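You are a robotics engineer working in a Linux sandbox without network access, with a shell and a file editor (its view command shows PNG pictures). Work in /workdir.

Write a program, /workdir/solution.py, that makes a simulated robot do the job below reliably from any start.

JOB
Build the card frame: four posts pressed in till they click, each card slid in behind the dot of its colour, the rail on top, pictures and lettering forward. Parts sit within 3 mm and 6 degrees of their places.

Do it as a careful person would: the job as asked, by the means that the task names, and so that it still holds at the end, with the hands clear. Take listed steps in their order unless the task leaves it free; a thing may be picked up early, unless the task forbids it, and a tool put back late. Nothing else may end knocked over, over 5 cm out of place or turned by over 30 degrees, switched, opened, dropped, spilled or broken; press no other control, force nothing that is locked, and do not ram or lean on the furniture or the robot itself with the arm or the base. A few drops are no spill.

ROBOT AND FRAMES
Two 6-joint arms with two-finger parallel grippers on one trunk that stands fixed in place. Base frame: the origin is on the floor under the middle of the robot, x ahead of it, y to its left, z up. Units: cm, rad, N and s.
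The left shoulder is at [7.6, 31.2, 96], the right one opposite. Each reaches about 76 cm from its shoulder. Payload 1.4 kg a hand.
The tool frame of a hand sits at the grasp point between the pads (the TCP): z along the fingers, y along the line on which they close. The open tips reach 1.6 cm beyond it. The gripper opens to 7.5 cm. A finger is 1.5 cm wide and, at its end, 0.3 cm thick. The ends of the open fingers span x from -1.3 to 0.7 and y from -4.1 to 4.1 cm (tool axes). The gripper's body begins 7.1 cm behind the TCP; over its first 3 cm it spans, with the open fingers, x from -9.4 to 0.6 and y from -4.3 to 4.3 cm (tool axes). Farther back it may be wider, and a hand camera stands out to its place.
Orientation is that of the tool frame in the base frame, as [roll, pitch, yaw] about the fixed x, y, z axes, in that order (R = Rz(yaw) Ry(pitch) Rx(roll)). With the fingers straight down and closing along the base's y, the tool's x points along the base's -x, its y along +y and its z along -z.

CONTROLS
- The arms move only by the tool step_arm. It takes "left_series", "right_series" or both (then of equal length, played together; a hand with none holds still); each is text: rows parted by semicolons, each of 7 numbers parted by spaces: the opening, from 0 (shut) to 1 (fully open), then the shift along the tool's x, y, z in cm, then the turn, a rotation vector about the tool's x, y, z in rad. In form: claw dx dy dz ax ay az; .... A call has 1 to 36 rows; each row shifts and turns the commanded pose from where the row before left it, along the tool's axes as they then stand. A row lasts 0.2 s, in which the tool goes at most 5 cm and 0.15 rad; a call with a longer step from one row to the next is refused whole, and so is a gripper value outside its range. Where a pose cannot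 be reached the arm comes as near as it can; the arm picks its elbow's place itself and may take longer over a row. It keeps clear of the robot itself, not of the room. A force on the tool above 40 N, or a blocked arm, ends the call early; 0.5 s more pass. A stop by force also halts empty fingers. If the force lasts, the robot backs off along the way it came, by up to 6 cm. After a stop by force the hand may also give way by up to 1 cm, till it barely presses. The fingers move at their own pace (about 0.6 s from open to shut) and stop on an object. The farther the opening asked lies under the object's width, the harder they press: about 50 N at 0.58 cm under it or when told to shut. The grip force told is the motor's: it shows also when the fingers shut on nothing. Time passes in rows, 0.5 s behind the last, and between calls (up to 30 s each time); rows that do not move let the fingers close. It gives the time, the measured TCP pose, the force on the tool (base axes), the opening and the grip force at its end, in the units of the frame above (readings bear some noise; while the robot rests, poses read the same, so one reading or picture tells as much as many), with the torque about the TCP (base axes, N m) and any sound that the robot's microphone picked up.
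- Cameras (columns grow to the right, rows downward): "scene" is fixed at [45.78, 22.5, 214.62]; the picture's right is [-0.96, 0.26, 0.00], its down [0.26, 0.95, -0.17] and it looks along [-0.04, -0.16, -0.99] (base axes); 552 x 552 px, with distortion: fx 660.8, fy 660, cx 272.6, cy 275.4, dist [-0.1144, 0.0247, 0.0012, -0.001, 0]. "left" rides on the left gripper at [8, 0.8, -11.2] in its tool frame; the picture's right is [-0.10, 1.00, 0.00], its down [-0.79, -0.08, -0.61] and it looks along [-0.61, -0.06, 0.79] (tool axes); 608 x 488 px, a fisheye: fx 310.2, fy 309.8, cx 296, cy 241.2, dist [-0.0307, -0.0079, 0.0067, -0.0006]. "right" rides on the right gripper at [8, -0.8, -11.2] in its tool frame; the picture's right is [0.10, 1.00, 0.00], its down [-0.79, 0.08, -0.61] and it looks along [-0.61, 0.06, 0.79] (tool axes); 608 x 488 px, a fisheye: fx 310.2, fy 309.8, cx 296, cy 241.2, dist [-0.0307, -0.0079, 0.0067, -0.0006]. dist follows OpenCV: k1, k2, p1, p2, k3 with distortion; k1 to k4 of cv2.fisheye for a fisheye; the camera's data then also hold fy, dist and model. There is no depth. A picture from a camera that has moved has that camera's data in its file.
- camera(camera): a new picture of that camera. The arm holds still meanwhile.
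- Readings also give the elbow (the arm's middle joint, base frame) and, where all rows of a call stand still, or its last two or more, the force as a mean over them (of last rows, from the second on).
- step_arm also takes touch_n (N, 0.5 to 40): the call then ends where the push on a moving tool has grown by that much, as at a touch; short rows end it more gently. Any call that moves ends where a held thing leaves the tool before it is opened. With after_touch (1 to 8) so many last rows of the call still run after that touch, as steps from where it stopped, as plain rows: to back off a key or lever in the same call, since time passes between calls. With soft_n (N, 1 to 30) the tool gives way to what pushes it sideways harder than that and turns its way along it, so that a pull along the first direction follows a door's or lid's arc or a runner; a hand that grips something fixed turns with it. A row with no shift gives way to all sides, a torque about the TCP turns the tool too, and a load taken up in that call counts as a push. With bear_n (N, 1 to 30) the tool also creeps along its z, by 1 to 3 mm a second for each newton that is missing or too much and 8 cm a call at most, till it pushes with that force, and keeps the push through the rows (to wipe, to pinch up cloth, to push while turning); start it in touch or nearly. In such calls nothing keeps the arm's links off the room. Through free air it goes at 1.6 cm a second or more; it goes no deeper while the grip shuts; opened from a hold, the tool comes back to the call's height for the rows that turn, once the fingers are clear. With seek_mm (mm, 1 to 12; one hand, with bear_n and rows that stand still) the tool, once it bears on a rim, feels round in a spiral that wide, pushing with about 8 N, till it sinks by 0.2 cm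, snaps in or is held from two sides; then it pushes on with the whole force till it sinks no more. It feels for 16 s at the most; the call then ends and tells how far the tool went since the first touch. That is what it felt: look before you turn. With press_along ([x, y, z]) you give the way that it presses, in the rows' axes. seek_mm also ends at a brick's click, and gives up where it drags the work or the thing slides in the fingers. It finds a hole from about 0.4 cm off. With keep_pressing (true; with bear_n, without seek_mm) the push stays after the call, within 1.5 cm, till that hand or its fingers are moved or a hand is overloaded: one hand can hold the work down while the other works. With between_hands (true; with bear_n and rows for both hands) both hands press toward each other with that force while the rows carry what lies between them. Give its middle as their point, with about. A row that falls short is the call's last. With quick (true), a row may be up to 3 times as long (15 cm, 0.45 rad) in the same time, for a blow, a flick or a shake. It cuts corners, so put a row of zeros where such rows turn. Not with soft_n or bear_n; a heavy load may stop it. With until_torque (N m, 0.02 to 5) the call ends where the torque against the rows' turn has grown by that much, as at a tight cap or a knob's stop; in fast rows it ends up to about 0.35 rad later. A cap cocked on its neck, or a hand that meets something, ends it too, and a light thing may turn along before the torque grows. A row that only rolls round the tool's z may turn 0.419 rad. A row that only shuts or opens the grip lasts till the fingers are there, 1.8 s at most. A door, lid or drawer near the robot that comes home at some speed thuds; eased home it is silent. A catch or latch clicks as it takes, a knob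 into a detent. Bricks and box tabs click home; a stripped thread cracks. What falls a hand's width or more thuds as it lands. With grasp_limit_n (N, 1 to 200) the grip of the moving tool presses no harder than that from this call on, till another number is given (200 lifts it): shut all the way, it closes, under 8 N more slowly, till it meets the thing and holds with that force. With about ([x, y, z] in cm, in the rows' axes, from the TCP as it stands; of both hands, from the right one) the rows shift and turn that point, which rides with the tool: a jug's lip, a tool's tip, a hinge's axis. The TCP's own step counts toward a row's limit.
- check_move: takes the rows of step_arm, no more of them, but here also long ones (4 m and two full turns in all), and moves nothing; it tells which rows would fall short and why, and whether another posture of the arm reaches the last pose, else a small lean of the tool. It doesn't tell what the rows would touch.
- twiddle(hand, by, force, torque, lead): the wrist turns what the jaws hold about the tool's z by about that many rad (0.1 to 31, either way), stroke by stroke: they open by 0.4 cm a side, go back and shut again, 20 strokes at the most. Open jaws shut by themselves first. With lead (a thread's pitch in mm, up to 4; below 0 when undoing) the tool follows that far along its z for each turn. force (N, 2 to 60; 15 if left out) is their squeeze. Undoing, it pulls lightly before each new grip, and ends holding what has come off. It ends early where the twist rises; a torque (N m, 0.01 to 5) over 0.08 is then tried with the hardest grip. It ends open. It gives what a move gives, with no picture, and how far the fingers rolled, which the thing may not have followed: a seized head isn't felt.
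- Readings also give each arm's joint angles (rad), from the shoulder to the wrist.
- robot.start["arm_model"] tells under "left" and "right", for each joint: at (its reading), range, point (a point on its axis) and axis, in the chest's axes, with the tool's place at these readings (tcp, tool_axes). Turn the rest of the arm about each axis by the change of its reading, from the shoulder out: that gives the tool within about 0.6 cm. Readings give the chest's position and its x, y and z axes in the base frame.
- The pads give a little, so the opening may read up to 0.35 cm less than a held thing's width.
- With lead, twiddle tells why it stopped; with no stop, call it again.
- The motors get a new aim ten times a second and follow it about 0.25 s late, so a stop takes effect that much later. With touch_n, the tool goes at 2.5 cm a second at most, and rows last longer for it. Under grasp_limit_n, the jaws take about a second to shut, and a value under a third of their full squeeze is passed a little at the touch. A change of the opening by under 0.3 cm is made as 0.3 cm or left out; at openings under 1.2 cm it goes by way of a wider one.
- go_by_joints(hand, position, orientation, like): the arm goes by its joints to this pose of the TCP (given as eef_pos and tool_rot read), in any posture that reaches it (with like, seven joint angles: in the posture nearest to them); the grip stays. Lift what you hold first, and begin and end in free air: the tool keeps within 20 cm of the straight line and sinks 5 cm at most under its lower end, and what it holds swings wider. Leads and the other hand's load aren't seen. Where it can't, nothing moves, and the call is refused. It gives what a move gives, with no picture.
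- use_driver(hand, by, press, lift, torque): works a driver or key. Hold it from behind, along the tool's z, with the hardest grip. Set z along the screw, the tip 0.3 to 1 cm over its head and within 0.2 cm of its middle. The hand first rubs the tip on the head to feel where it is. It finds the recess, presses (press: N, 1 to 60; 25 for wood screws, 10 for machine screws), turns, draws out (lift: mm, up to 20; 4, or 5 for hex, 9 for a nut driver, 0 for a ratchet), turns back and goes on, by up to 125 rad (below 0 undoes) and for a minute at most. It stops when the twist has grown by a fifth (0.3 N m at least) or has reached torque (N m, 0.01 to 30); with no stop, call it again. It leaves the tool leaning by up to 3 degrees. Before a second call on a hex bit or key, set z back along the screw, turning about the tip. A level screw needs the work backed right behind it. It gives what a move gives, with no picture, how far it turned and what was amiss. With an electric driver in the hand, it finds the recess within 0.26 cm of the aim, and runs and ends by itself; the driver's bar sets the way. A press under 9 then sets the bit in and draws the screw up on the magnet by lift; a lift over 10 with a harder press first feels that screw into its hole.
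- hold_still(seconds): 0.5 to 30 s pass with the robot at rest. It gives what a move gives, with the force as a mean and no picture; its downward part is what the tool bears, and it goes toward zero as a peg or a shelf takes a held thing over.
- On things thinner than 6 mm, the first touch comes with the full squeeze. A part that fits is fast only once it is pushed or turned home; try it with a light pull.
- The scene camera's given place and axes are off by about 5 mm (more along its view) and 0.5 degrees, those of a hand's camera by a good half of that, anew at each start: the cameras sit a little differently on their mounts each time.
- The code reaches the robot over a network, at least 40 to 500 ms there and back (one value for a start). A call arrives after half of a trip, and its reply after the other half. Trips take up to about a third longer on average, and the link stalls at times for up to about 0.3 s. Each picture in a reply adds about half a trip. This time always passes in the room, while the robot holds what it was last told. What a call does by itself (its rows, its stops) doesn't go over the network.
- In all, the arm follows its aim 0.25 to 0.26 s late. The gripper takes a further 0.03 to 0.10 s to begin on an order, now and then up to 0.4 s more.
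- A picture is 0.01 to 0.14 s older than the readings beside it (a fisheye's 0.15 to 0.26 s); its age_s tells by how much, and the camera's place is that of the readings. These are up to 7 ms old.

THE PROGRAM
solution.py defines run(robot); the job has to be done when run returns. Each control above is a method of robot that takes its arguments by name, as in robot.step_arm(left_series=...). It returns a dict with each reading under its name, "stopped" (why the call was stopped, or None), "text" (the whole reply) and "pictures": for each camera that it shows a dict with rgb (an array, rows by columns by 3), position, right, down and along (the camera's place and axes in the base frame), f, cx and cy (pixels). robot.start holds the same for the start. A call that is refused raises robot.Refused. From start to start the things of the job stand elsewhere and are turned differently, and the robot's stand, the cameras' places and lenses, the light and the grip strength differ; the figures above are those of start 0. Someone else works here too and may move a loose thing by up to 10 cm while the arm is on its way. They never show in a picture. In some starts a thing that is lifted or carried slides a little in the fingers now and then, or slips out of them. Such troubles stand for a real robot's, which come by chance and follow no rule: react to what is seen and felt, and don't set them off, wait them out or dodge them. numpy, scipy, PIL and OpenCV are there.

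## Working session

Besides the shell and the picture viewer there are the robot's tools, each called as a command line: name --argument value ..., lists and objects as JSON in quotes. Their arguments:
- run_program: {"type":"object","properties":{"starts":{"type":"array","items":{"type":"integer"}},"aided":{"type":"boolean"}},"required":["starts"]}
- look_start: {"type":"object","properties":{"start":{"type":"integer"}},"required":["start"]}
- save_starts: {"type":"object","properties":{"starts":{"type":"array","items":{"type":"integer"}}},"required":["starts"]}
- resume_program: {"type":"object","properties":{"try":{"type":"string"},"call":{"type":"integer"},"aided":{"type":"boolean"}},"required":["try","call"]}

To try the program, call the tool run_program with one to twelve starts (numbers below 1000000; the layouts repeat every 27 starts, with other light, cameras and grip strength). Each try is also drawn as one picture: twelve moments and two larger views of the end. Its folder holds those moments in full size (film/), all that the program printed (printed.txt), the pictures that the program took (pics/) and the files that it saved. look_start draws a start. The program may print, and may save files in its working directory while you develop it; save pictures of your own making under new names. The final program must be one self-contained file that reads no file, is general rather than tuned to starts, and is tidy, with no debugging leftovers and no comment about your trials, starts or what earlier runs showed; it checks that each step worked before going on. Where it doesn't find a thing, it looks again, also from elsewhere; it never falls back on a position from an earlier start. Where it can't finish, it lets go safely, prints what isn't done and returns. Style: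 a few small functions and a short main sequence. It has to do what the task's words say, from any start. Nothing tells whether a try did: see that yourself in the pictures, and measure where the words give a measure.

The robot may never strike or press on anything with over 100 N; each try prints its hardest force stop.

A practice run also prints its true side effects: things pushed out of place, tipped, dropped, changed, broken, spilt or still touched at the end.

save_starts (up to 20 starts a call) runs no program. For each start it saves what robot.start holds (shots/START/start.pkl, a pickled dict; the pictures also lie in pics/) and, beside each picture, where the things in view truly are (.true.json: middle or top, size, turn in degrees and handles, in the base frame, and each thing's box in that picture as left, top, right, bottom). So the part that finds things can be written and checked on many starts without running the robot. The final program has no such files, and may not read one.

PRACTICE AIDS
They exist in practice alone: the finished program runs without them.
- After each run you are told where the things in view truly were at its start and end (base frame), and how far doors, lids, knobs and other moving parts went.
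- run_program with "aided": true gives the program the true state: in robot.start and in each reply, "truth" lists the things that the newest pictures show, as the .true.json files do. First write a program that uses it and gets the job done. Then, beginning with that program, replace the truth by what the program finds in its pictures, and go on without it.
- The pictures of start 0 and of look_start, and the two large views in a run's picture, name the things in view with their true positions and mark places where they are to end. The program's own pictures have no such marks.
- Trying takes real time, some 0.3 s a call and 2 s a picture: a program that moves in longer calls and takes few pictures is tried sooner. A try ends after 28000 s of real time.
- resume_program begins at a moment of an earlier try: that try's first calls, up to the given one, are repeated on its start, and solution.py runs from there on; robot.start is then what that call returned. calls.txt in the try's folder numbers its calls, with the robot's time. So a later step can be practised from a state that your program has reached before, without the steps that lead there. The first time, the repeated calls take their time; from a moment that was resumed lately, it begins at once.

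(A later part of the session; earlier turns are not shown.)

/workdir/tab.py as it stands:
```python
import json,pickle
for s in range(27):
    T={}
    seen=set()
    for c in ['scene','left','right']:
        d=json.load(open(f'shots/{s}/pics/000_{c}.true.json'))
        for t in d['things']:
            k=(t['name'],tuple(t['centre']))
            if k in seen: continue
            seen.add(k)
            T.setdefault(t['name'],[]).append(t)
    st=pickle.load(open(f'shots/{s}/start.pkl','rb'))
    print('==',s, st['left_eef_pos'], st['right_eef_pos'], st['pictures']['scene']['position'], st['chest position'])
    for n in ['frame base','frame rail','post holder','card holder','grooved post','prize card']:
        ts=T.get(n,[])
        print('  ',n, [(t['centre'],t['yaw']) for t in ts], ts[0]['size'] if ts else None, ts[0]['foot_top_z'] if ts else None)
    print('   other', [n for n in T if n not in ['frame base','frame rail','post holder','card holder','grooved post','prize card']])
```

```bash
cd /workdir; mkdir -p v; cat > mont.py <<'E'
import cv2,numpy as np,json,sys
def crop(s):
    im=cv2.imread(f'shots/{s}/pics/000_scene.png')
    d=json.load(open(f'shots/{s}/pics/000_scene.true.json'))
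    b=np.array([t['box'] for t in d['things'] if t['name'] in ['frame base','frame rail','post holder','card holder','grooved post','prize card']])
    x0,y0,x1,y1=b[:,0].min(),b[:,1].min(),b[:,2].max(),b[:,3].max()
    cx,cy=(x0+x1)/2,(y0+y1)/2
    h=max(x1-x0,y1-y0)/2+15
    k=600/(2*h)
    M=np.array([[k,0,300-k*cx],[0,k,300-k*cy]])
    o=cv2.warpAffine(im,M,(600,600),flags=cv2.INTER_CUBIC)
    cv2.putText(o,str(s),(5,25),0,1,(0,255,255),2)
    return o
for j in range(0,27,6):
    ims=[crop(s) if s<27 else np.zeros((600,600,3),np.uint8) for s in range(j,j+6)]
    cv2.imwrite(f'v/m{j}.png',np.vstack([np.hstack(ims[:3]),np.hstack(ims[3:])]))
E
python3 mont.py
```

```text
Traceback (most recent call last):
  File "/workdir/mont.py", line 15, in <module>
    ims=[crop(s) if s<27 else np.zeros((600,600,3),np.uint8) for s in range(j,j+6)]
         ~~~~^^^
  File "/workdir/mont.py", line 5, in crop
    b=np.array([t['box'] for t in d['things'] if t['name'] in ['frame base','frame rail','post holder','card holder','grooved post','prize card']])
                ~^^^^^^^
KeyError: 'box'
```

View /workdir/v/m0.png

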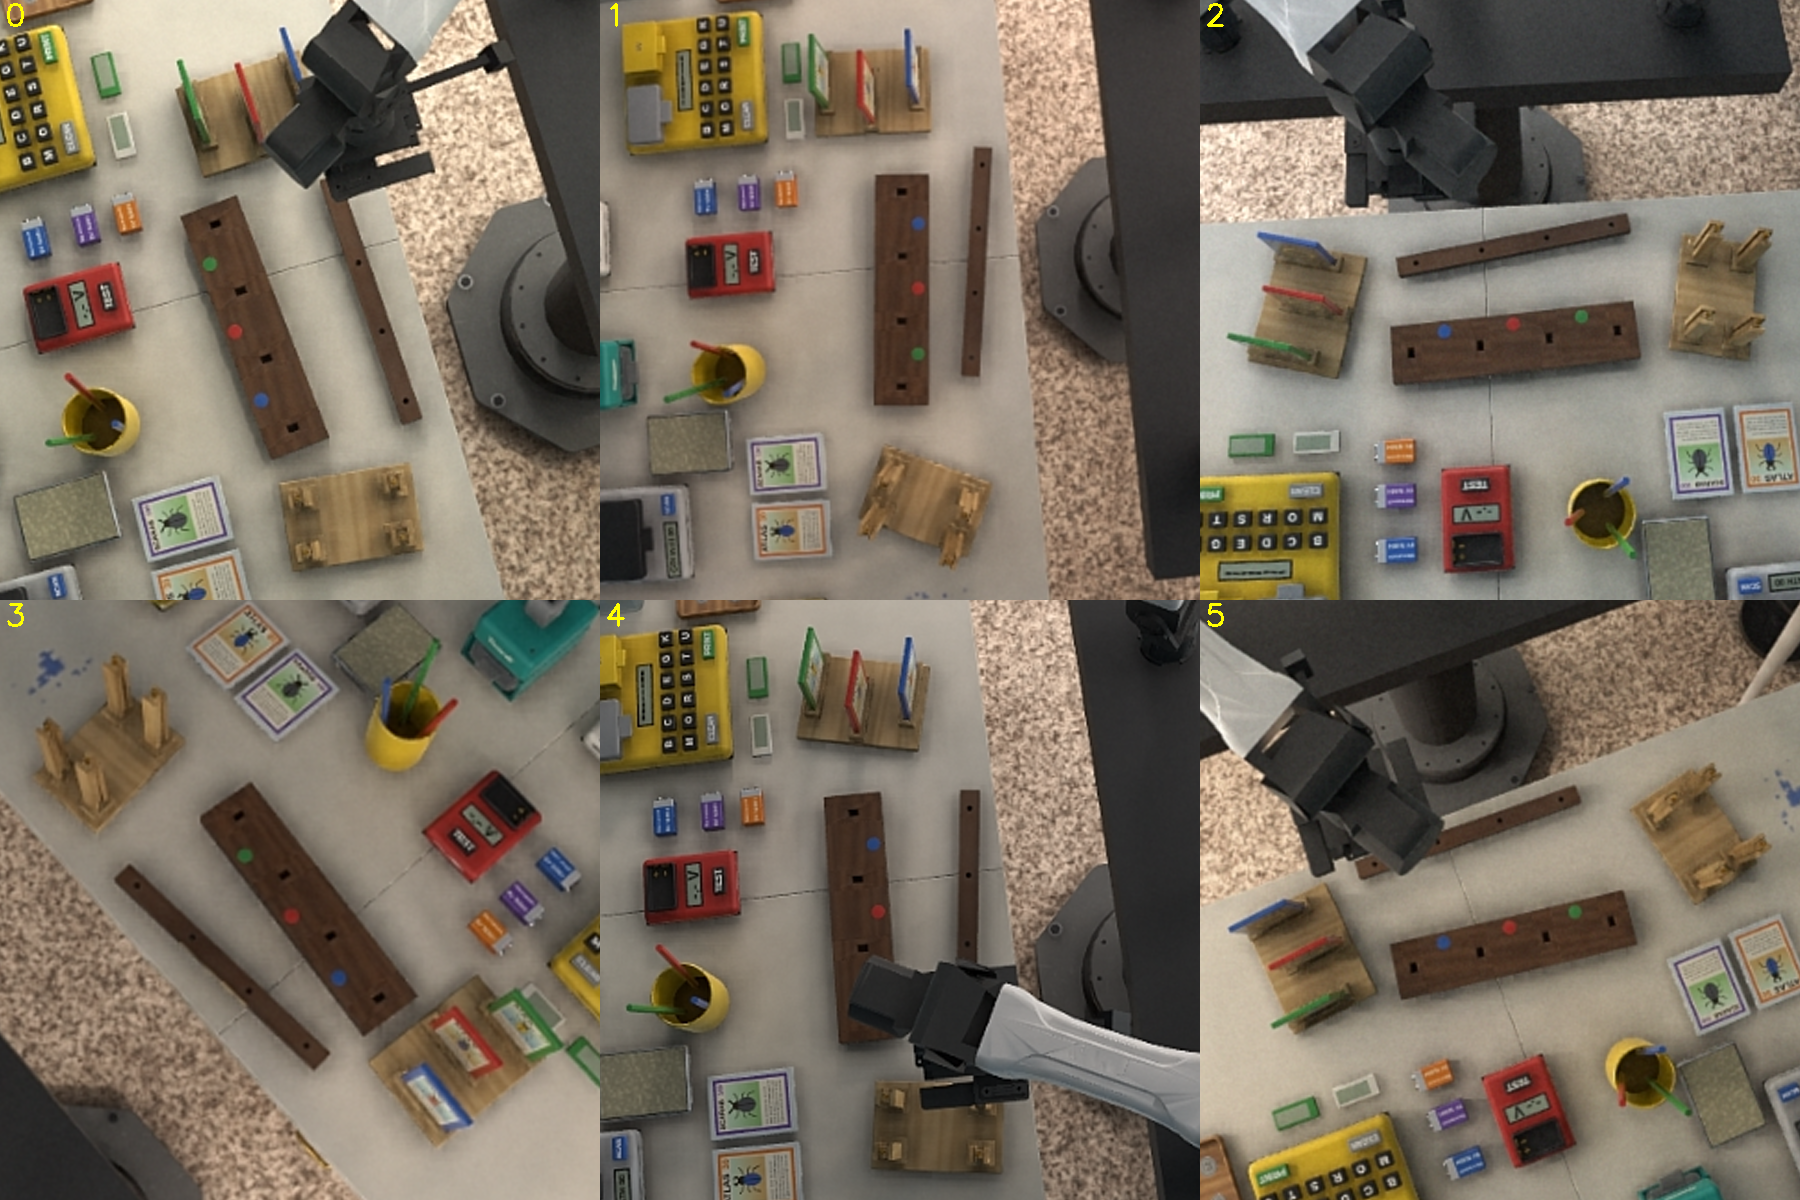

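```bash
cd /workdir; cat > up.py <<'E'
import cv2,sys,numpy as np
# up.py out scale x0 y0 x1 y1 files...
out=sys.argv[1];k=float(sys.argv[2]);x0,y0,x1,y1=map(int,sys.argv[3:7])
ims=[cv2.resize(cv2.imread(f)[y0:y1,x0:x1],None,fx=k,fy=k,interpolation=cv2.INTER_CUBIC) for f in sys.argv[7:]]
n=len(ims);c=1 if n==1 else 2 if n<=4 else 3
while len(ims)%c: ims.append(ims[0]*0)
cv2.imwrite(out,np.vstack([np.hstack(ims[i:i+c]) for i in range(0,len(ims),c)]))
E
python3 up.py v/a.png 1.5 0 0 608 400 shots/8/pics/000_left.png shots/10/pics/000_left.png shots/21/pics/000_right.png shots/13/pics/000_right.png
```

```text
(no output)
```

View /workdir/v/a.png

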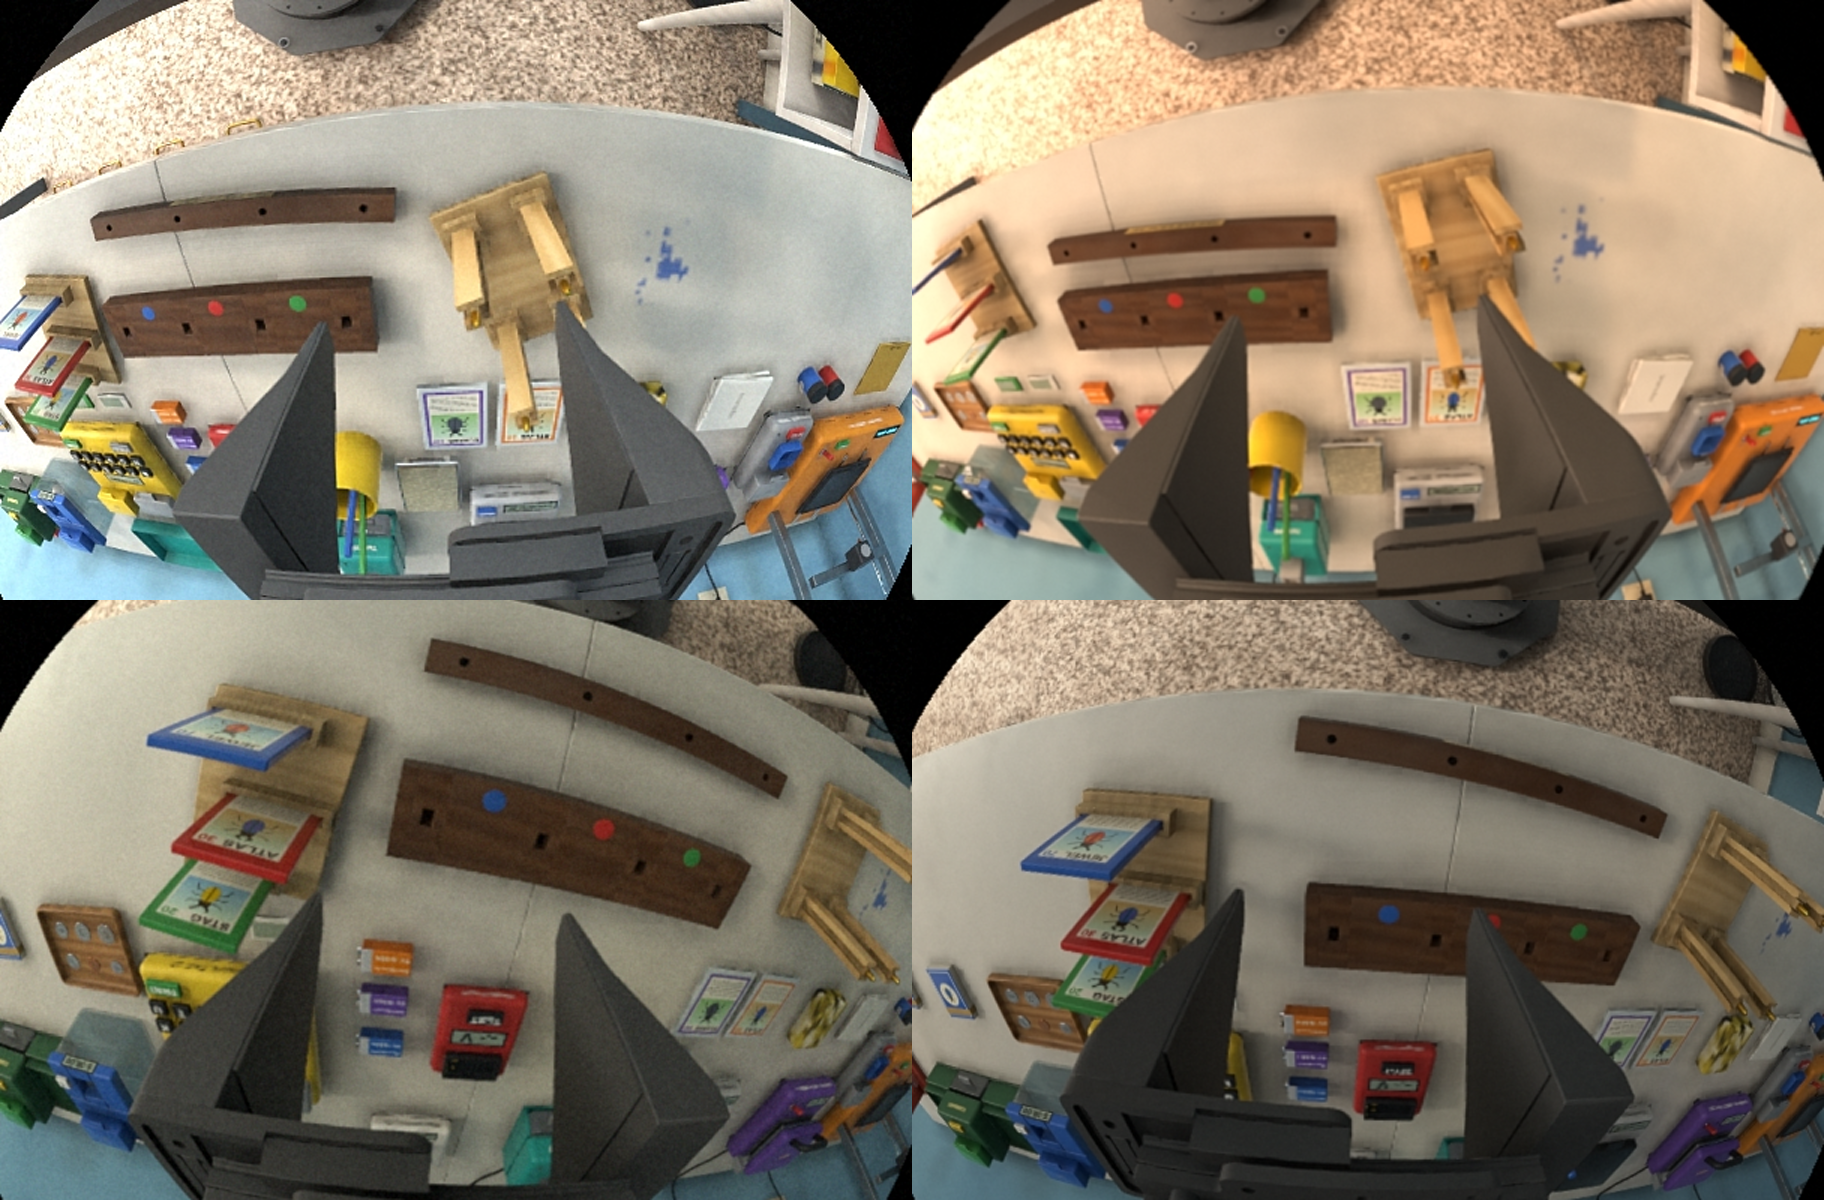

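```bash
cd /workdir; cat > solution.py <<'E'
import numpy as np, os, sys, time, pickle
from scipy.spatial.transform import Rotation as Rot
np.set_printoptions(precision=3,suppress=True,linewidth=200)
def pose(r,h):
    return np.array(r[h+'_eef_pos']), Rot.from_euler('xyz',r[h+'_tool_rot']).as_matrix()
def down(yaw=0,tilt=0):
    return Rot.from_euler('z',yaw,degrees=True).as_matrix()@np.diag([-1.,1,-1])@Rot.from_euler('y',tilt,degrees=True).as_matrix()
def rows(p0,R0,p1,R1,g,step=3.0):
    rv=Rot.from_matrix(R0.T@R1).as_rotvec()
    n=max(1,int(np.ceil(max(np.linalg.norm(p1-p0)/step,np.linalg.norm(rv)/0.12))))
    out=[];R=R0
    for i in range(n):
        d=R.T@(p1-p0)/n
        out.append(' '.join('%.4f'%v for v in [g,*d,*(rv/n)]))
        R=R@Rot.from_rotvec(rv/n).as_matrix()
    return out
def run(robot):
    print(os.getcwd(), os.listdir('.'), os.path.exists('/workdir/tab.py'), os.cpu_count())
    r=robot.start
    print([k for k in r], [m for m in dir(robot) if not m.startswith('_')])
    cmd={h:pose(r,h) for h in ('left','right')}
    def go(h,p,R,g=1):
        nonlocal r
        p=np.array(p,float)
        t=time.time()
        r=robot.step_arm(**{h+'_series':';'.join(rows(*cmd[h],p,R,g))})
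        cmd[h]=(p,R)
        q,Q=pose(r,h)
        print(h,'t',r['time_s'],'cmd',p,'err',q-p,np.degrees(Rot.from_matrix(Q@R.T).as_rotvec()),r[h+'_ft_force'],r['stopped'],list(r.get('pictures',{})),'%.2f'%(time.time()-t))
    go('left',[35,33,98],down())
    print(r['text'])
    for i in range(3): go('left',[35,33,98],down())
    for i in range(1,8): go('left',[35+.1*i,33,98],down())
    for i in range(1,8): go('left',[35.7-.1*i,33,98],down())
    r=robot.camera(camera='left'); print(r['text']); print(r['truth'])
    go('left',[38,33,94],down())
    r=robot.camera(camera='left')
    go('left',[30,33,92],down(0,-30))
    r=robot.camera(camera='left')
    go('right',[40,-20,97],down())
    r=robot.camera(camera='right')
    go('right',[42,0,90],down())
    r=robot.camera(camera='right')
    go('right',[42,2,81],down())
    r=robot.camera(camera='right')
    go('right',[33,2,81],down())
    r=robot.camera(camera='right')
    go('right',[33,2,97],down())
    r=robot.camera(camera='scene')
E
```

```text
(no output)
```

run_program --starts '[1]' --aided true

```text
start 1: the program ran to its end; ended at 28 s after 33 calls; force stops 0; side effects: none; picture: runs/004_start1/film.png
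truly, at the start (base frame, cm): frame base middle [44.0, 6.1, 76.1], turned -95.0 degrees; prize card middle [52.1, -22.2, 81.1], turned -93.0 degrees; prize card middle [46.2, -19.5, 81.1], turned -93.0 degrees; prize card middle [40.1, -21.7, 81.1], turned -93.0 degrees; frame rail middle [34.0, 3.2, 75.8], turned -98.0 degrees; grooved post middle [39.9, 38.2, 82.4], turned -115.0 degrees; grooved post middle [49.0, 34.1, 82.4], turned -115.0 degrees; grooved post middle [37.6, 33.1, 82.4], turned -115.0 degrees; grooved post middle [46.7, 29.0, 82.4], turned -115.0 degrees; card holder middle [46.1, -20.7, 76.3], turned -93.0 degrees; post holder middle [43.3, 33.6, 76.1], turned -115.0 degrees; quarter coin middle [59.3, -42.0, 75.5], turned -174.0 degrees; quarter coin middle [59.3, -38.4, 75.5], turned 4.0 degrees; nickel coin middle [59.3, -45.6, 75.5], turned -3.0 degrees; plastic drawer tag middle [57.0, -26.0, 75.3], turned -90.0 degrees; coin dish middle [61.5, -42.0, 75.7], turned -90.0 degrees
truly, at the end (base frame, cm): frame base middle [44.0, 6.1, 76.1], turned -95.0 degrees; prize card middle [52.1, -22.2, 81.1], turned -93.0 degrees; prize card middle [46.2, -19.5, 81.1], turned -93.0 degrees; prize card middle [40.1, -21.7, 81.1], turned -93.0 degrees; frame rail middle [34.0, 3.2, 75.8], turned -98.0 degrees; grooved post middle [39.9, 38.2, 82.4], turned -115.0 degrees; grooved post middle [49.0, 34.1, 82.4], turned -115.0 degrees; grooved post middle [37.6, 33.1, 82.4], turned -115.0 degrees; grooved post middle [46.7, 29.0, 82.4], turned -115.0 degrees; post holder middle [43.3, 33.6, 76.1], turned -115.0 degrees; card holder middle [46.1, -20.7, 76.3], turned -93.0 degrees; block battery middle [58.5, -8.5, 75.8], turned -90.0 degrees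; battery tester test button middle [62.7, 1.0, 77.8], slid to -0.0 (shut 0.0, open 0.3); cased trading card middle [61.0, 36.0, 75.3], turned -91.0 degrees; cased trading card middle [61.0, 27.5, 75.3], turned -90.0 degrees; colored pencil middle [64.0, 16.4, 83.3], turned 0.0 degrees
truly, parts that move: tag printer clear button slides from 0 (shut) to 3 (open) mm: -0 at the start, -0 to -0 on the way, -0 at the end; tag printer print button slides from 0 (shut) to 3 (open) mm: -0 at the start, -0 to -0 on the way, -0 at the end; battery tester test button slides from 0 (shut) to 3 (open) mm: -0 at the start, -0 to -0 on the way, -0 at the end
 'centre': [40.1, -21.7, 81.1], 'size': [7.4, 0.7, 10.2], 'yaw': -93.0, 'tilt': 0, 'foot_top_z': [76.0, 86.2]}, {'name': 'frame rail', 'centre': [34.0, 3.2, 75.8], 'size': [30.0, 2.4, 1.7], 'yaw': -98.0, 'tilt': 0, 'foot_top_z': [75.0, 76.7]}, {'name': 'grooved post', 'centre': [39.9, 38.2, 82.4], 'size': [1.7, 2.0, 12.7], 'yaw': -115.0, 'tilt': 0, 'foot_top_z': [76.1, 88.8]}, {'name': 'grooved post', 'centre': [49.0, 34.1, 82.4], 'size': [1.7, 2.0, 12.7], 'yaw': -115.0, 'tilt': 0, 'foot_top_z': [76.1, 88.8]}, {'name': 'grooved post', 'centre': [37.6, 33.1, 82.4], 'size': [1.7, 2.0, 12.7], 'yaw': -115.0, 'tilt': 0, 'foot_top_z': [76.1, 88.8]}, {'name': 'grooved post', 'centre': [46.7, 29.0, 82.4], 'size': [1.7, 2.0, 12.7], 'yaw': -115.0, 'tilt': 0, 'foot_top_z': [76.1, 88.8]}, {'name': 'post holder', 'centre': [43.3, 33.6, 76.1], 'size': [10.0, 15.0, 2.2], 'yaw': -115.0, 'tilt': 0, 'foot_top_z': [75.0, 77.2]}, {'name': 'card holder', 'centre': [46.1, -20.7, 76.3], 'size': [11.6, 15.6, 2.6], 'yaw': -93.0, 'tilt': 0, 'foot_top_z': [75.0, 77.6]}, {'name': 'cased trading card', 'centre': [61.0, 36.0, 75.3], 'size': [7.4, 10.2, 0.7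], 'yaw': -91.0, 'tilt': 0, 'foot_top_z': [75.0, 75.7]}, {'name': 'cased trading card', 'centre': [61.0, 27.5, 75.3], 'size': [7.4, 10.2, 0.7], 'yaw': -90.0, 'tilt': 0, 'foot_top_z': [75.0, 75.7]}, {'name': 'colored pencil', 'centre': [64.0, 16.4, 83.3], 'size': [0.8, 0.7, 16.0], 'yaw': 0.0, 'tilt': 8, 'foot_top_z': [75.3, 91.3]}, {'name': 'quarter coin', 'centre': [59.3, -42.0, 75.5], 'size': [2.4, 2.4, 0.2], 'yaw': -174.0, 'tilt': 0, 'foot_top_z': [75.4, 75.6]}, {'name': 'quarter coin', 'centre': [59.3, -38.4, 75.5], 'size': [2.4, 2.4, 0.2], 'yaw': 4.0, 'tilt': 0, 'foot_top_z': [75.4, 75.6]}]
left t 16.5 cmd [38. 33. 94.] err [-0.36  0.06  0.28] [-0.206  0.401 -0.091] [-2.4, -0.5, -0.5] None [] 0.56
left t 18.2 cmd [30. 33. 92.] err [0.17 0.01 0.11] [0.427 0.321 0.279] [2.1, -0.5, 2.0] None [] 0.89
right t 20.6 cmd [ 40. -20.  97.] err [-0.11 -0.21  0.21] [ 0.206 -0.172  0.034] [-5.3, -1.4, -2.0] None [] 1.31
right t 22.9 cmd [42.  0. 90.] err [ 0.05 -0.14  0.84] [ 1.295 -1.317  0.106] [0.5, 0.3, 2.0] None [] 1.26
right t 24.3 cmd [42.  2. 81.] err [ 0.47 -0.03  0.8 ] [ 0.78  -0.514  0.209] [-2.5, -0.8, 1.4] None [] 0.81
right t 25.6 cmd [33.  2. 81.] err [-0.08 -0.12 -0.57] [-0.323  0.916  0.323] [3.6, 3.4, -1.3] None [] 0.69
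right t 27.5 cmd [33.  2. 97.] err [ 0.12  0.   -1.13] [ 0.092  0.573 -0.206] [4.9, 5.7, 2.0] None [] 1.02
```

```bash
cd /workdir; cut -c1-400 runs/004_start1/printed.txt | head -70; ls -R runs/004_start1; head -5 runs/004_start1/calls.txt
```

```text
/workdir/runs/004_start1 ['.link', 'solution.py', 'printed.txt', 'pics'] True 2
['stopped', 'text', 'time_s', 'left_eef_pos', 'left_tool_rot', 'left_ft_force', 'left_wrist_torque', 'left_grip_width', 'left_grasp_force', 'left_joint angles', 'left_elbow', 'right_eef_pos', 'right_tool_rot', 'right_ft_force', 'right_wrist_torque', 'right_grip_width', 'right_grasp_force', 'right_joint angles', 'right_elbow', 'chest position', 'chest axes', 'truth', 'pictures', 'arm_model'] ['Refu
left t 2.2 cmd [35. 33. 98.] err [-0.09  0.1   0.25] [-0.092 -0.573 -0.206] [-2.6, 0.3, -1.2] None [] 1.27
time_s: 2.2
left_eef_pos: [34.91, 33.1, 98.25]
left_tool_rot: [-3.14, 0.01, 3.138]
left_ft_force: [-2.6, 0.3, -1.2]
left_wrist_torque: [-0.03, -0.01, -0.04]
left_grip_width: 7.5
left_grasp_force: 0.1
left_joint angles: [-0.094, 0.229, 0.0, 1.559, 1.344, 1.569, -0.096]
left_elbow: [13.91, 30.71, 121.68]
right_eef_pos: [29.37, -41.48, 96.91]
right_tool_rot: [-3.131, -0.002, 3.138]
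right_ft_force: [0.0, -0.6, -0.4]
right_wrist_torque: [0.0, -0.03, 0.05]
right_grip_width: 7.5
right_grasp_force: 0.2
right_joint angles: [-0.387, 0.106, 0.0, 1.756, 1.276, 1.581, -0.384]
right_elbow: [10.49, -31.78, 122.19]
left joints allow a turn about the tool's z of: [2.094, -2.269]
chest position: [0.0, 0.01, 96.0]
chest axes: [[1.0, 0.0, 0.0], [0.0, 1.0, 0.0], [0.0, 0.0, 1.0]]
left t 3.0 cmd [35. 33. 98.] err [-0.06  0.08  0.25] [-0.092 -0.687 -0.206] [-2.0, 0.0, -1.6] None [] 0.42
left t 3.8 cmd [35. 33. 98.] err [-0.06  0.08  0.25] [-0.092 -0.687 -0.206] [-1.8, -0.7, -0.6] None [] 0.42
left t 4.5 cmd [35. 33. 98.] err [-0.06  0.08  0.25] [-0.092 -0.687 -0.206] [-1.6, -0.4, -1.8] None [] 0.42
left t 5.3 cmd [35.1 33.  98. ] err [-0.06  0.09  0.15] [-0.092 -0.515 -0.206] [-2.3, -0.6, -0.6] None [] 0.44
left t 6.1 cmd [35.2 33.  98. ] err [-0.11  0.11  0.08] [-0.092 -0.401 -0.206] [-2.8, 0.4, -0.7] None [] 0.66
left t 6.9 cmd [35.3 33.  98. ] err [-0.16  0.12  0.09] [-0.092 -0.401 -0.206] [-2.5, 0.2, -0.4] None [] 0.43
left t 7.6 cmd [35.4 33.  98. ] err [-0.19  0.13  0.07] [-0.092 -0.515 -0.206] [-1.9, -0.3, -1.4] None [] 0.43
left t 8.4 cmd [35.5 33.  98. ] err [-0.22  0.08  0.03] [-0.092 -0.401 -0.092] [-3.3, -0.5, -1.1] None [] 0.45
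left t 9.2 cmd [35.6 33.  98. ] err [-0.15  0.09  0.03] [-0.092 -0.516 -0.092] [-2.2, 0.7, -2.2] None [] 0.43
left t 10.0 cmd [35.7 33.  98. ] err [-0.15  0.1   0.03] [-0.092 -0.516 -0.092] [-1.8, 0.0, -0.5] None [] 0.42
left t 10.7 cmd [35.6 33.  98. ] err [-0.05  0.1   0.03] [-0.092 -0.573 -0.092] [-1.8, 0.0, -1.1] None [] 0.41
left t 11.5 cmd [35.5 33.  98. ] err [0.06 0.07 0.04] [-0.092 -0.573 -0.092] [-1.7, 1.3, -0.8] None [] 0.66
left t 12.3 cmd [35.4 33.  98. ] err [0.15 0.08 0.04] [-0.092 -0.573 -0.092] [-1.2, 0.5, -1.2] None [] 0.44
left t 13.1 cmd [35.3 33.  98. ] err [0.25 0.06 0.04] [-0.091 -0.573 -0.024] [0.4, 0.8, 0.4] None [] 0.43
left t 13.9 cmd [35.2 33.  98. ] err [ 0.12  0.04 -0.16] [-0.091 -0.115 -0.034] [1.2, 0.5, 0.5] None [] 0.43
left t 14.6 cmd [35.1 33.  98. ] err [ 0.22  0.04 -0.16] [-0.091 -0.115 -0.034] [2.6, 1.0, 0.7] None [] 0.42
left t 15.4 cmd [35. 33. 98.] err [ 0.14  0.03 -0.23] [-0.091  0.229 -0.034] [3.6, -0.6, 1.0] None [] 0.43
taken
[{'name': 'frame base', 'centre': [44.0, 6.1, 76.1], 'size': [30.0, 7.0, 2.2], 'yaw': -95.0, 'tilt': 0, 'foot_top_z': [75.0, 77.2]}, {'name': 'prize card', 'centre': [52.1, -22.2, 81.1], 'size': [7.4, 0.7, 10.2], 'yaw': -93.0, 'tilt': 0, 'foot_top_z': [76.0, 86.2]}, {'name': 'prize card', 'centre': [46.2, -19.5, 81.1], 'size': [7.4, 0.7, 10.2], 'yaw': -93.0, 'tilt': 0, 'foot_top_z': [76.0, 86.2]},
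left t 16.5 cmd [38. 33. 94.] err [-0.36  0.06  0.28] [-0.206  0.401 -0.091] [-2.4, -0.5, -0.5] None [] 0.56
left t 18.2 cmd [30. 33. 92.] err [0.17 0.01 0.11] [0.427 0.321 0.279] [2.1, -0.5, 2.0] None [] 0.89
right t 20.6 cmd [ 40. -20.  97.] err [-0.11 -0.21  0.21] [ 0.206 -0.172  0.034] [-5.3, -1.4, -2.0] None [] 1.31
right t 22.9 cmd [42.  0. 90.] err [ 0.05 -0.14  0.84] [ 1.295 -1.317  0.106] [0.5, 0.3, 2.0] None [] 1.26
right t 24.3 cmd [42.  2. 81.] err [ 0.47 -0.03  0.8 ] [ 0.78  -0.514  0.209] [-2.5, -0.8, 1.4] None [] 0.81
right t 25.6 cmd [33.  2. 81.] err [-0.08 -0.12 -0.57] [-0.323  0.916  0.323] [3.6, 3.4, -1.3] None [] 0.69
right t 27.5 cmd [33.  2. 97.] err [ 0.12  0.   -1.13] [ 0.092  0.573 -0.206] [4.9, 5.7, 2.0] None [] 1.02
runs/004_start1:
calls.txt
film
film.png
pics
printed.txt
solution.py

runs/004_start1/film:
00_0s.png
01_5s.png
02_5s.png
03_11s.png
04_11s.png
05_16s.png
06_16s.png
07_23s.png
08_23s.png
09_28s.png
10_28s.png
11_28s.png

runs/004_start1/pics:
000_left.json
000_left.png
000_right.json
000_right.png
000_scene.json
000_scene.png
021_left.json
021_left.png
024_left.json
024_left.png
026_left.json
026_left.png
028_right.json
028_right.png
031_right.json
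031_right.png
033_right.json
033_right.png
035_right.json
035_right.png
037_scene.json
037_scene.png
1 2.2 s step_arm
2 3.0 s step_arm
3 3.8 s step_arm
4 4.5 s step_arm
5 5.3 s step_arm
```

View /workdir/runs/004_start1/film.png

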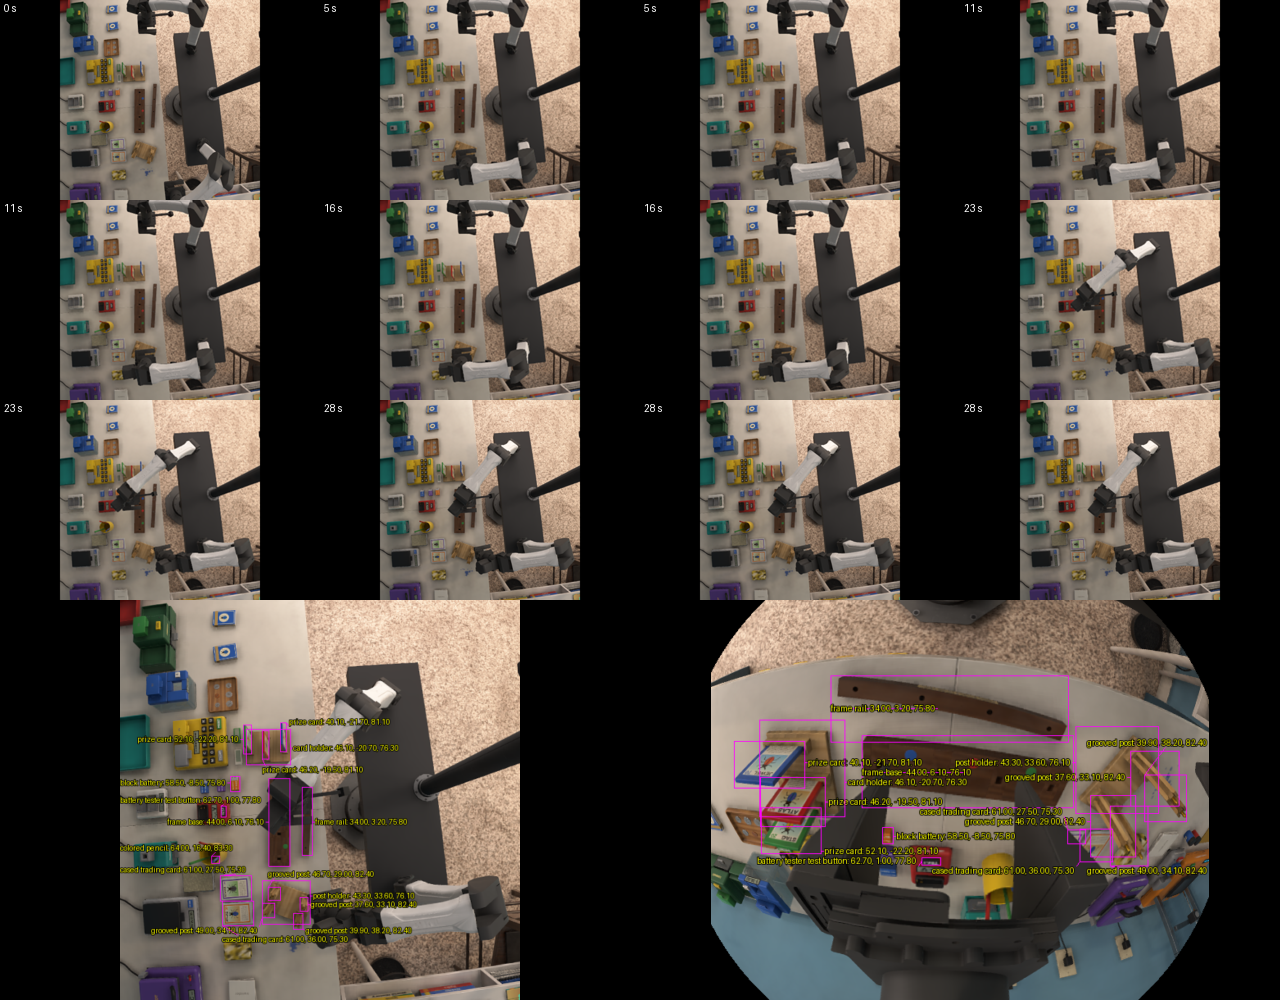

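```bash
cd /workdir; P=runs/004_start1/pics; python3 up.py v/a.png 1.6 0 0 608 400 $P/024_left.png $P/026_left.png $P/033_right.png $P/035_right.png; python3 up.py v/b.png 1.6 0 0 608 400 $P/021_left.png $P/028_right.png $P/031_right.png
```

```text
(no output)
```

View /workdir/v/a.png

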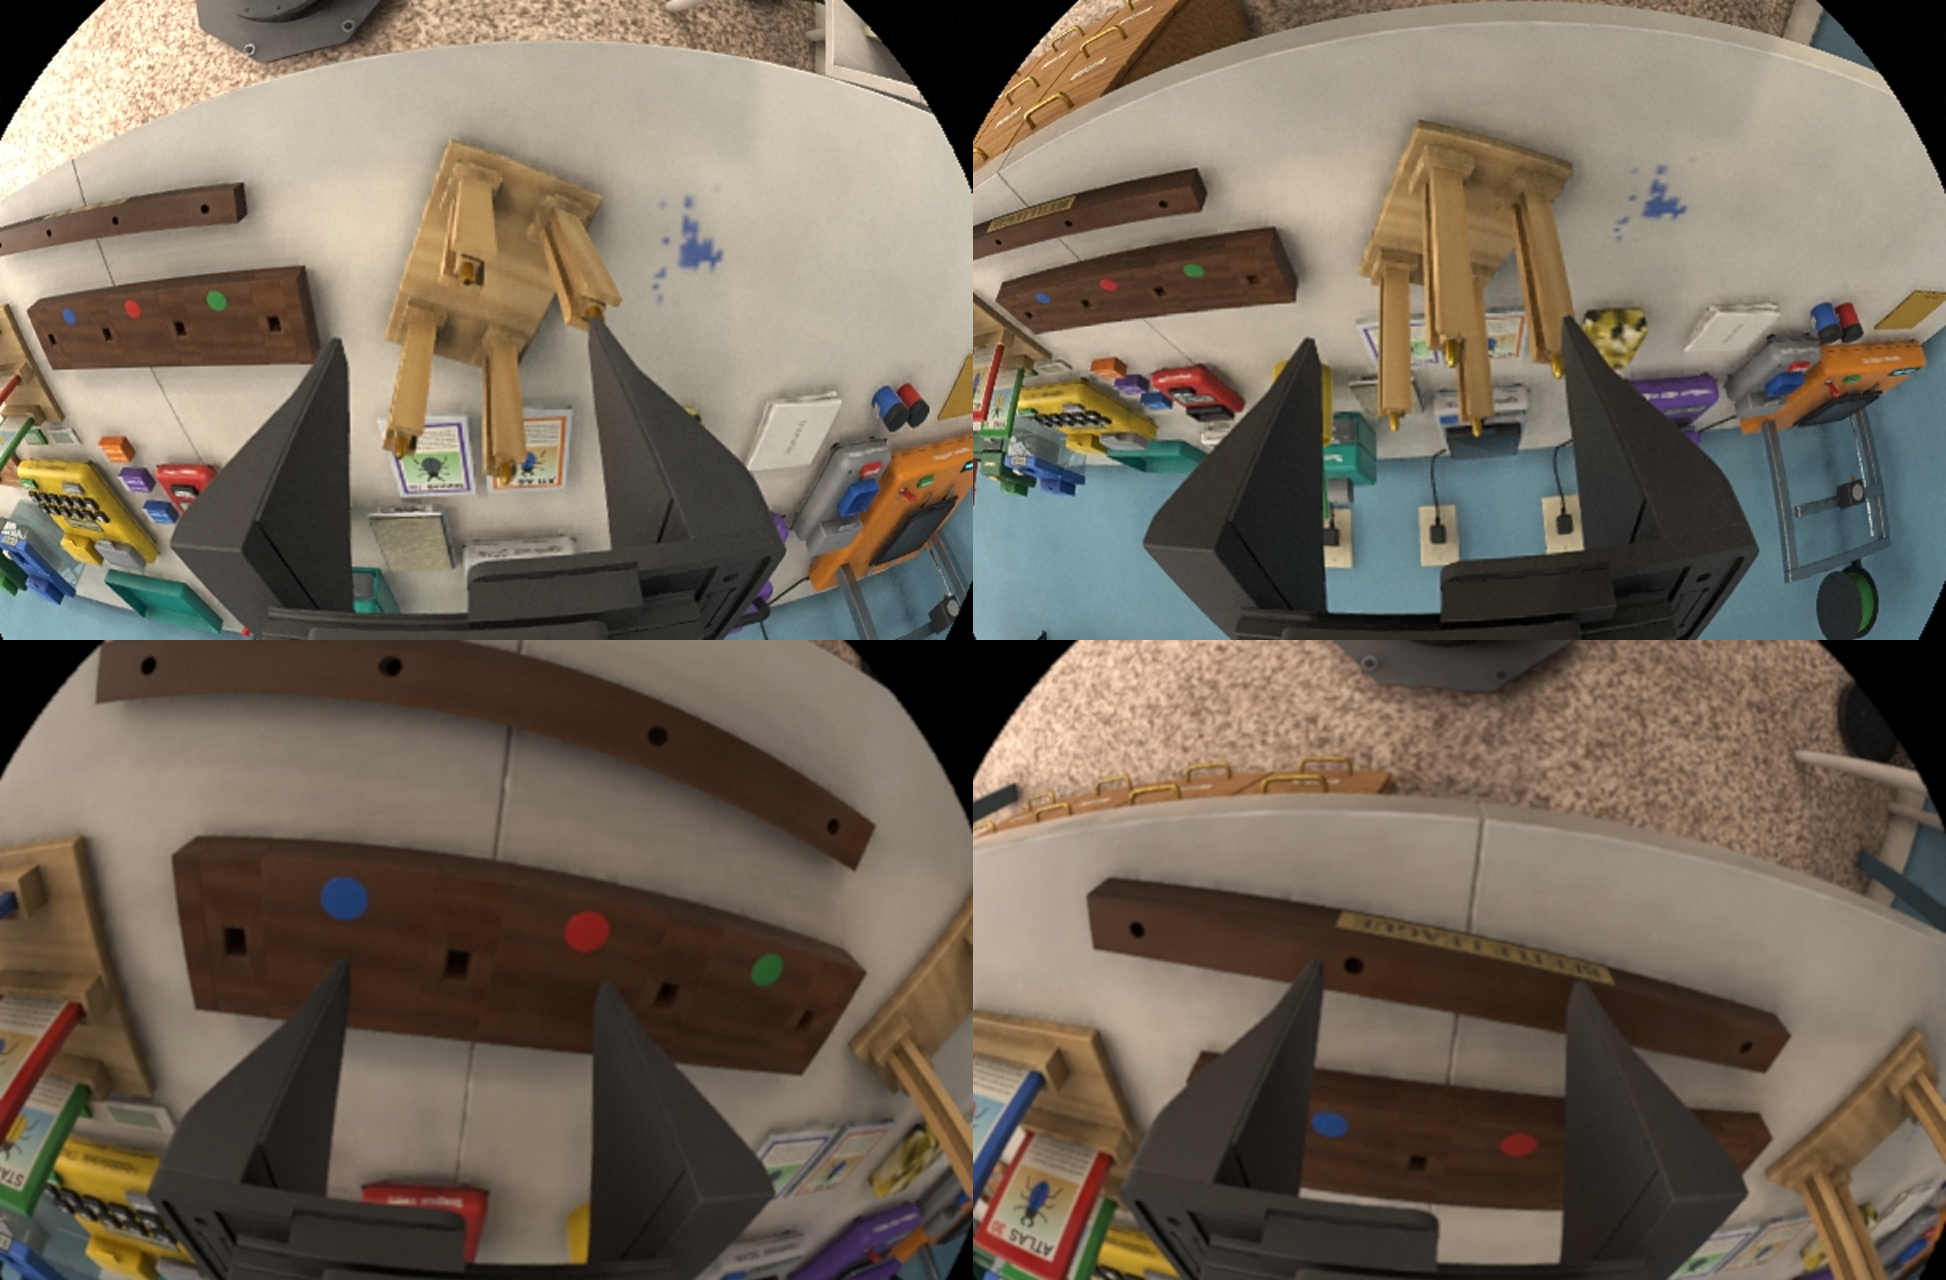

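```bash
cd /workdir; cat > dv.py <<'E'
"""development helpers"""
import numpy as np, cv2, json, pickle
from scipy.spatial.transform import Rotation as Rot
np.set_printoptions(precision=3,suppress=True,linewidth=200)
def load(path):
    d=json.load(open(path.replace('.png','.json')))
    d['rgb']=cv2.imread(path)[:,:,::-1].copy()
    return d
def T(p=(0,0,0),R=None,yaw=None):
    M=np.eye(4);M[:3,3]=p
    if R is not None: M[:3,:3]=R
    if yaw is not None: M[:3,:3]=Rot.from_euler('z',yaw,degrees=True).as_matrix()
    return M
def campose(pic):
    R=np.array([pic['right'],pic['down'],pic['along']],float).T
    U,_,V=np.linalg.svd(R)
    return T(pic['position'],U@V)
def ap(M,X): return np.asarray(X,float)@M[:3,:3].T+M[:3,3]
def proj(pic,X):
    x,y,z=X[...,0],X[...,1],X[...,2];k=pic['dist']
    if pic['model']=='fisheye':
        r=np.hypot(x,y)+1e-12;t=np.arctan2(r,z);t2=t*t
        s=t*(1+t2*(k[0]+t2*(k[1]+t2*(k[2]+t2*k[3]))))/r
        a,b=x*s,y*s
    else:
        x,y=x/z,y/z;r2=x*x+y*y;s=1+r2*(k[0]+r2*(k[1]+r2*k[4]))
        a=x*s+2*k[2]*x*y+k[3]*(r2+2*x*x);b=y*s+k[2]*(r2+2*y*y)+2*k[3]*x*y
    return np.stack([pic['f']*a+pic['cx'],pic['fy']*b+pic['cy']],-1)
def rays(pic,uv):
    uv=np.asarray(uv,float);k=pic['dist']
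    a=(uv[...,0]-pic['cx'])/pic['f'];b=(uv[...,1]-pic['cy'])/pic['fy'];d=np.hypot(a,b)+1e-12;t=d.copy()
    for i in range(10):
        t2=t*t;t=d/(1+t2*(k[0]+t2*(k[1]+t2*(k[2]+t2*k[3]))))
    return np.stack([a/d*np.sin(t),b/d*np.sin(t),np.cos(t)],-1)
def rectify(pic,M,x0,x1,y0,y1,res,axes=(0,1),level=0):
    """M: object->camera; view of the plane"""
    xs=np.arange(x0,x1,res);ys=np.arange(y1,y0,-res)
    X=np.full((len(ys),len(xs),3),float(level));X[...,axes[0]]=xs[None];X[...,axes[1]]=ys[:,None]
    uv=proj(pic,ap(M,X)).astype(np.float32)
    return cv2.remap(pic['rgb'],uv[...,0],uv[...,1],cv2.INTER_CUBIC)
def save(n,im): cv2.imwrite(n,np.ascontiguousarray(im[:,:,::-1]))
def dT(v): return T(v[:3],Rot.from_rotvec(v[3:]).as_matrix())
def show(M): return '%s %s'%(M[:3,3],np.degrees(Rot.from_matrix(M[:3,:3]).as_rotvec()))
E
cat > t1.py <<'E'
from dv import *
from scipy.optimize import least_squares
pic=load('runs/004_start1/pics/033_right.png')
B=T([44,6.1,75],yaw=-95)
C=campose(pic)
X=np.array([[15,-3.5,2.2],[15,3.5,2.2],[-15,3.5,2.2],[-15,-3.5,2.2],[15,-3.5,0]])
print(proj(pic,ap(np.linalg.inv(C)@B,X)))
uv=(np.array([[173,857],[195,1008],[803,1074],[866,972],[193,837]])-[0,640]+.5)/1.6-.5
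print(uv)
f=lambda v:(proj(pic,ap(np.linalg.inv(C@dT(v))@B,X))-uv).ravel()
r=least_squares(f,np.zeros(6));print(r.x[:3],np.degrees(r.x[3:]),r.fun)
M=np.linalg.inv(C@dT(r.x))@B
im=rectify(pic,M,-16,16,-4.5,4.5,0.02,level=2.2)
im=np.clip(im*2.0,0,255).astype(np.uint8)
for x in range(-16,16): cv2.line(im,(int((x+16)*50),0),(int((x+16)*50),15),(255,255,0))
for y in range(-4,5): cv2.line(im,(0,int((4.5-y)*50)),(15,int((4.5-y)*50)),(255,255,0))
save('v/a.png',im)
E
python3 t1.py
```

```text
[[118.697 127.035]
 [128.289 224.31 ]
 [499.728 275.328]
 [540.221 210.951]
 [134.663 116.095]]
[[107.938 135.438]
 [121.688 229.812]
 [501.688 271.062]
 [541.062 207.312]
 [120.438 122.938]]
[ 0.812 -0.765  0.294] [-1.941 -1.071  1.286] [-2.051  0.143  0.424  0.432 -1.128  0.621  0.634 -0.807  2.125 -0.442]
```

View /workdir/v/a.png

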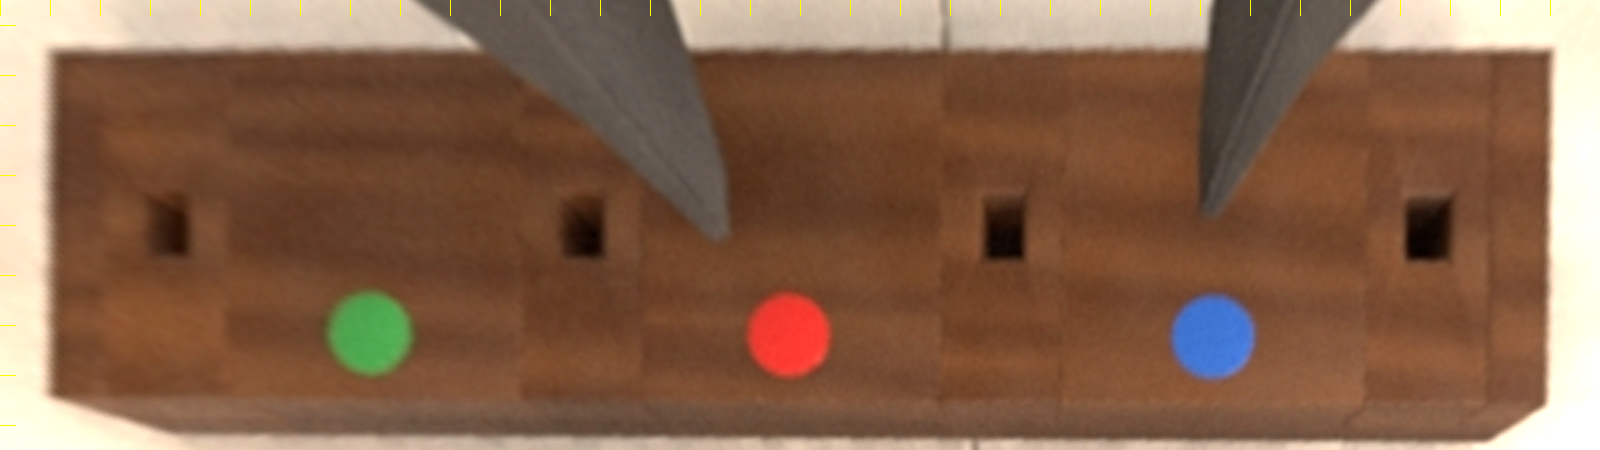

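```bash
cd /workdir; P=runs/004_start1/pics; python3 up.py v/a.png 4 220 70 420 310 $P/024_left.png $P/026_left.png;python3 up.py v/b.png 2.6 130 50 480 330 $P/028_right.png
```

```text
(no output)
```

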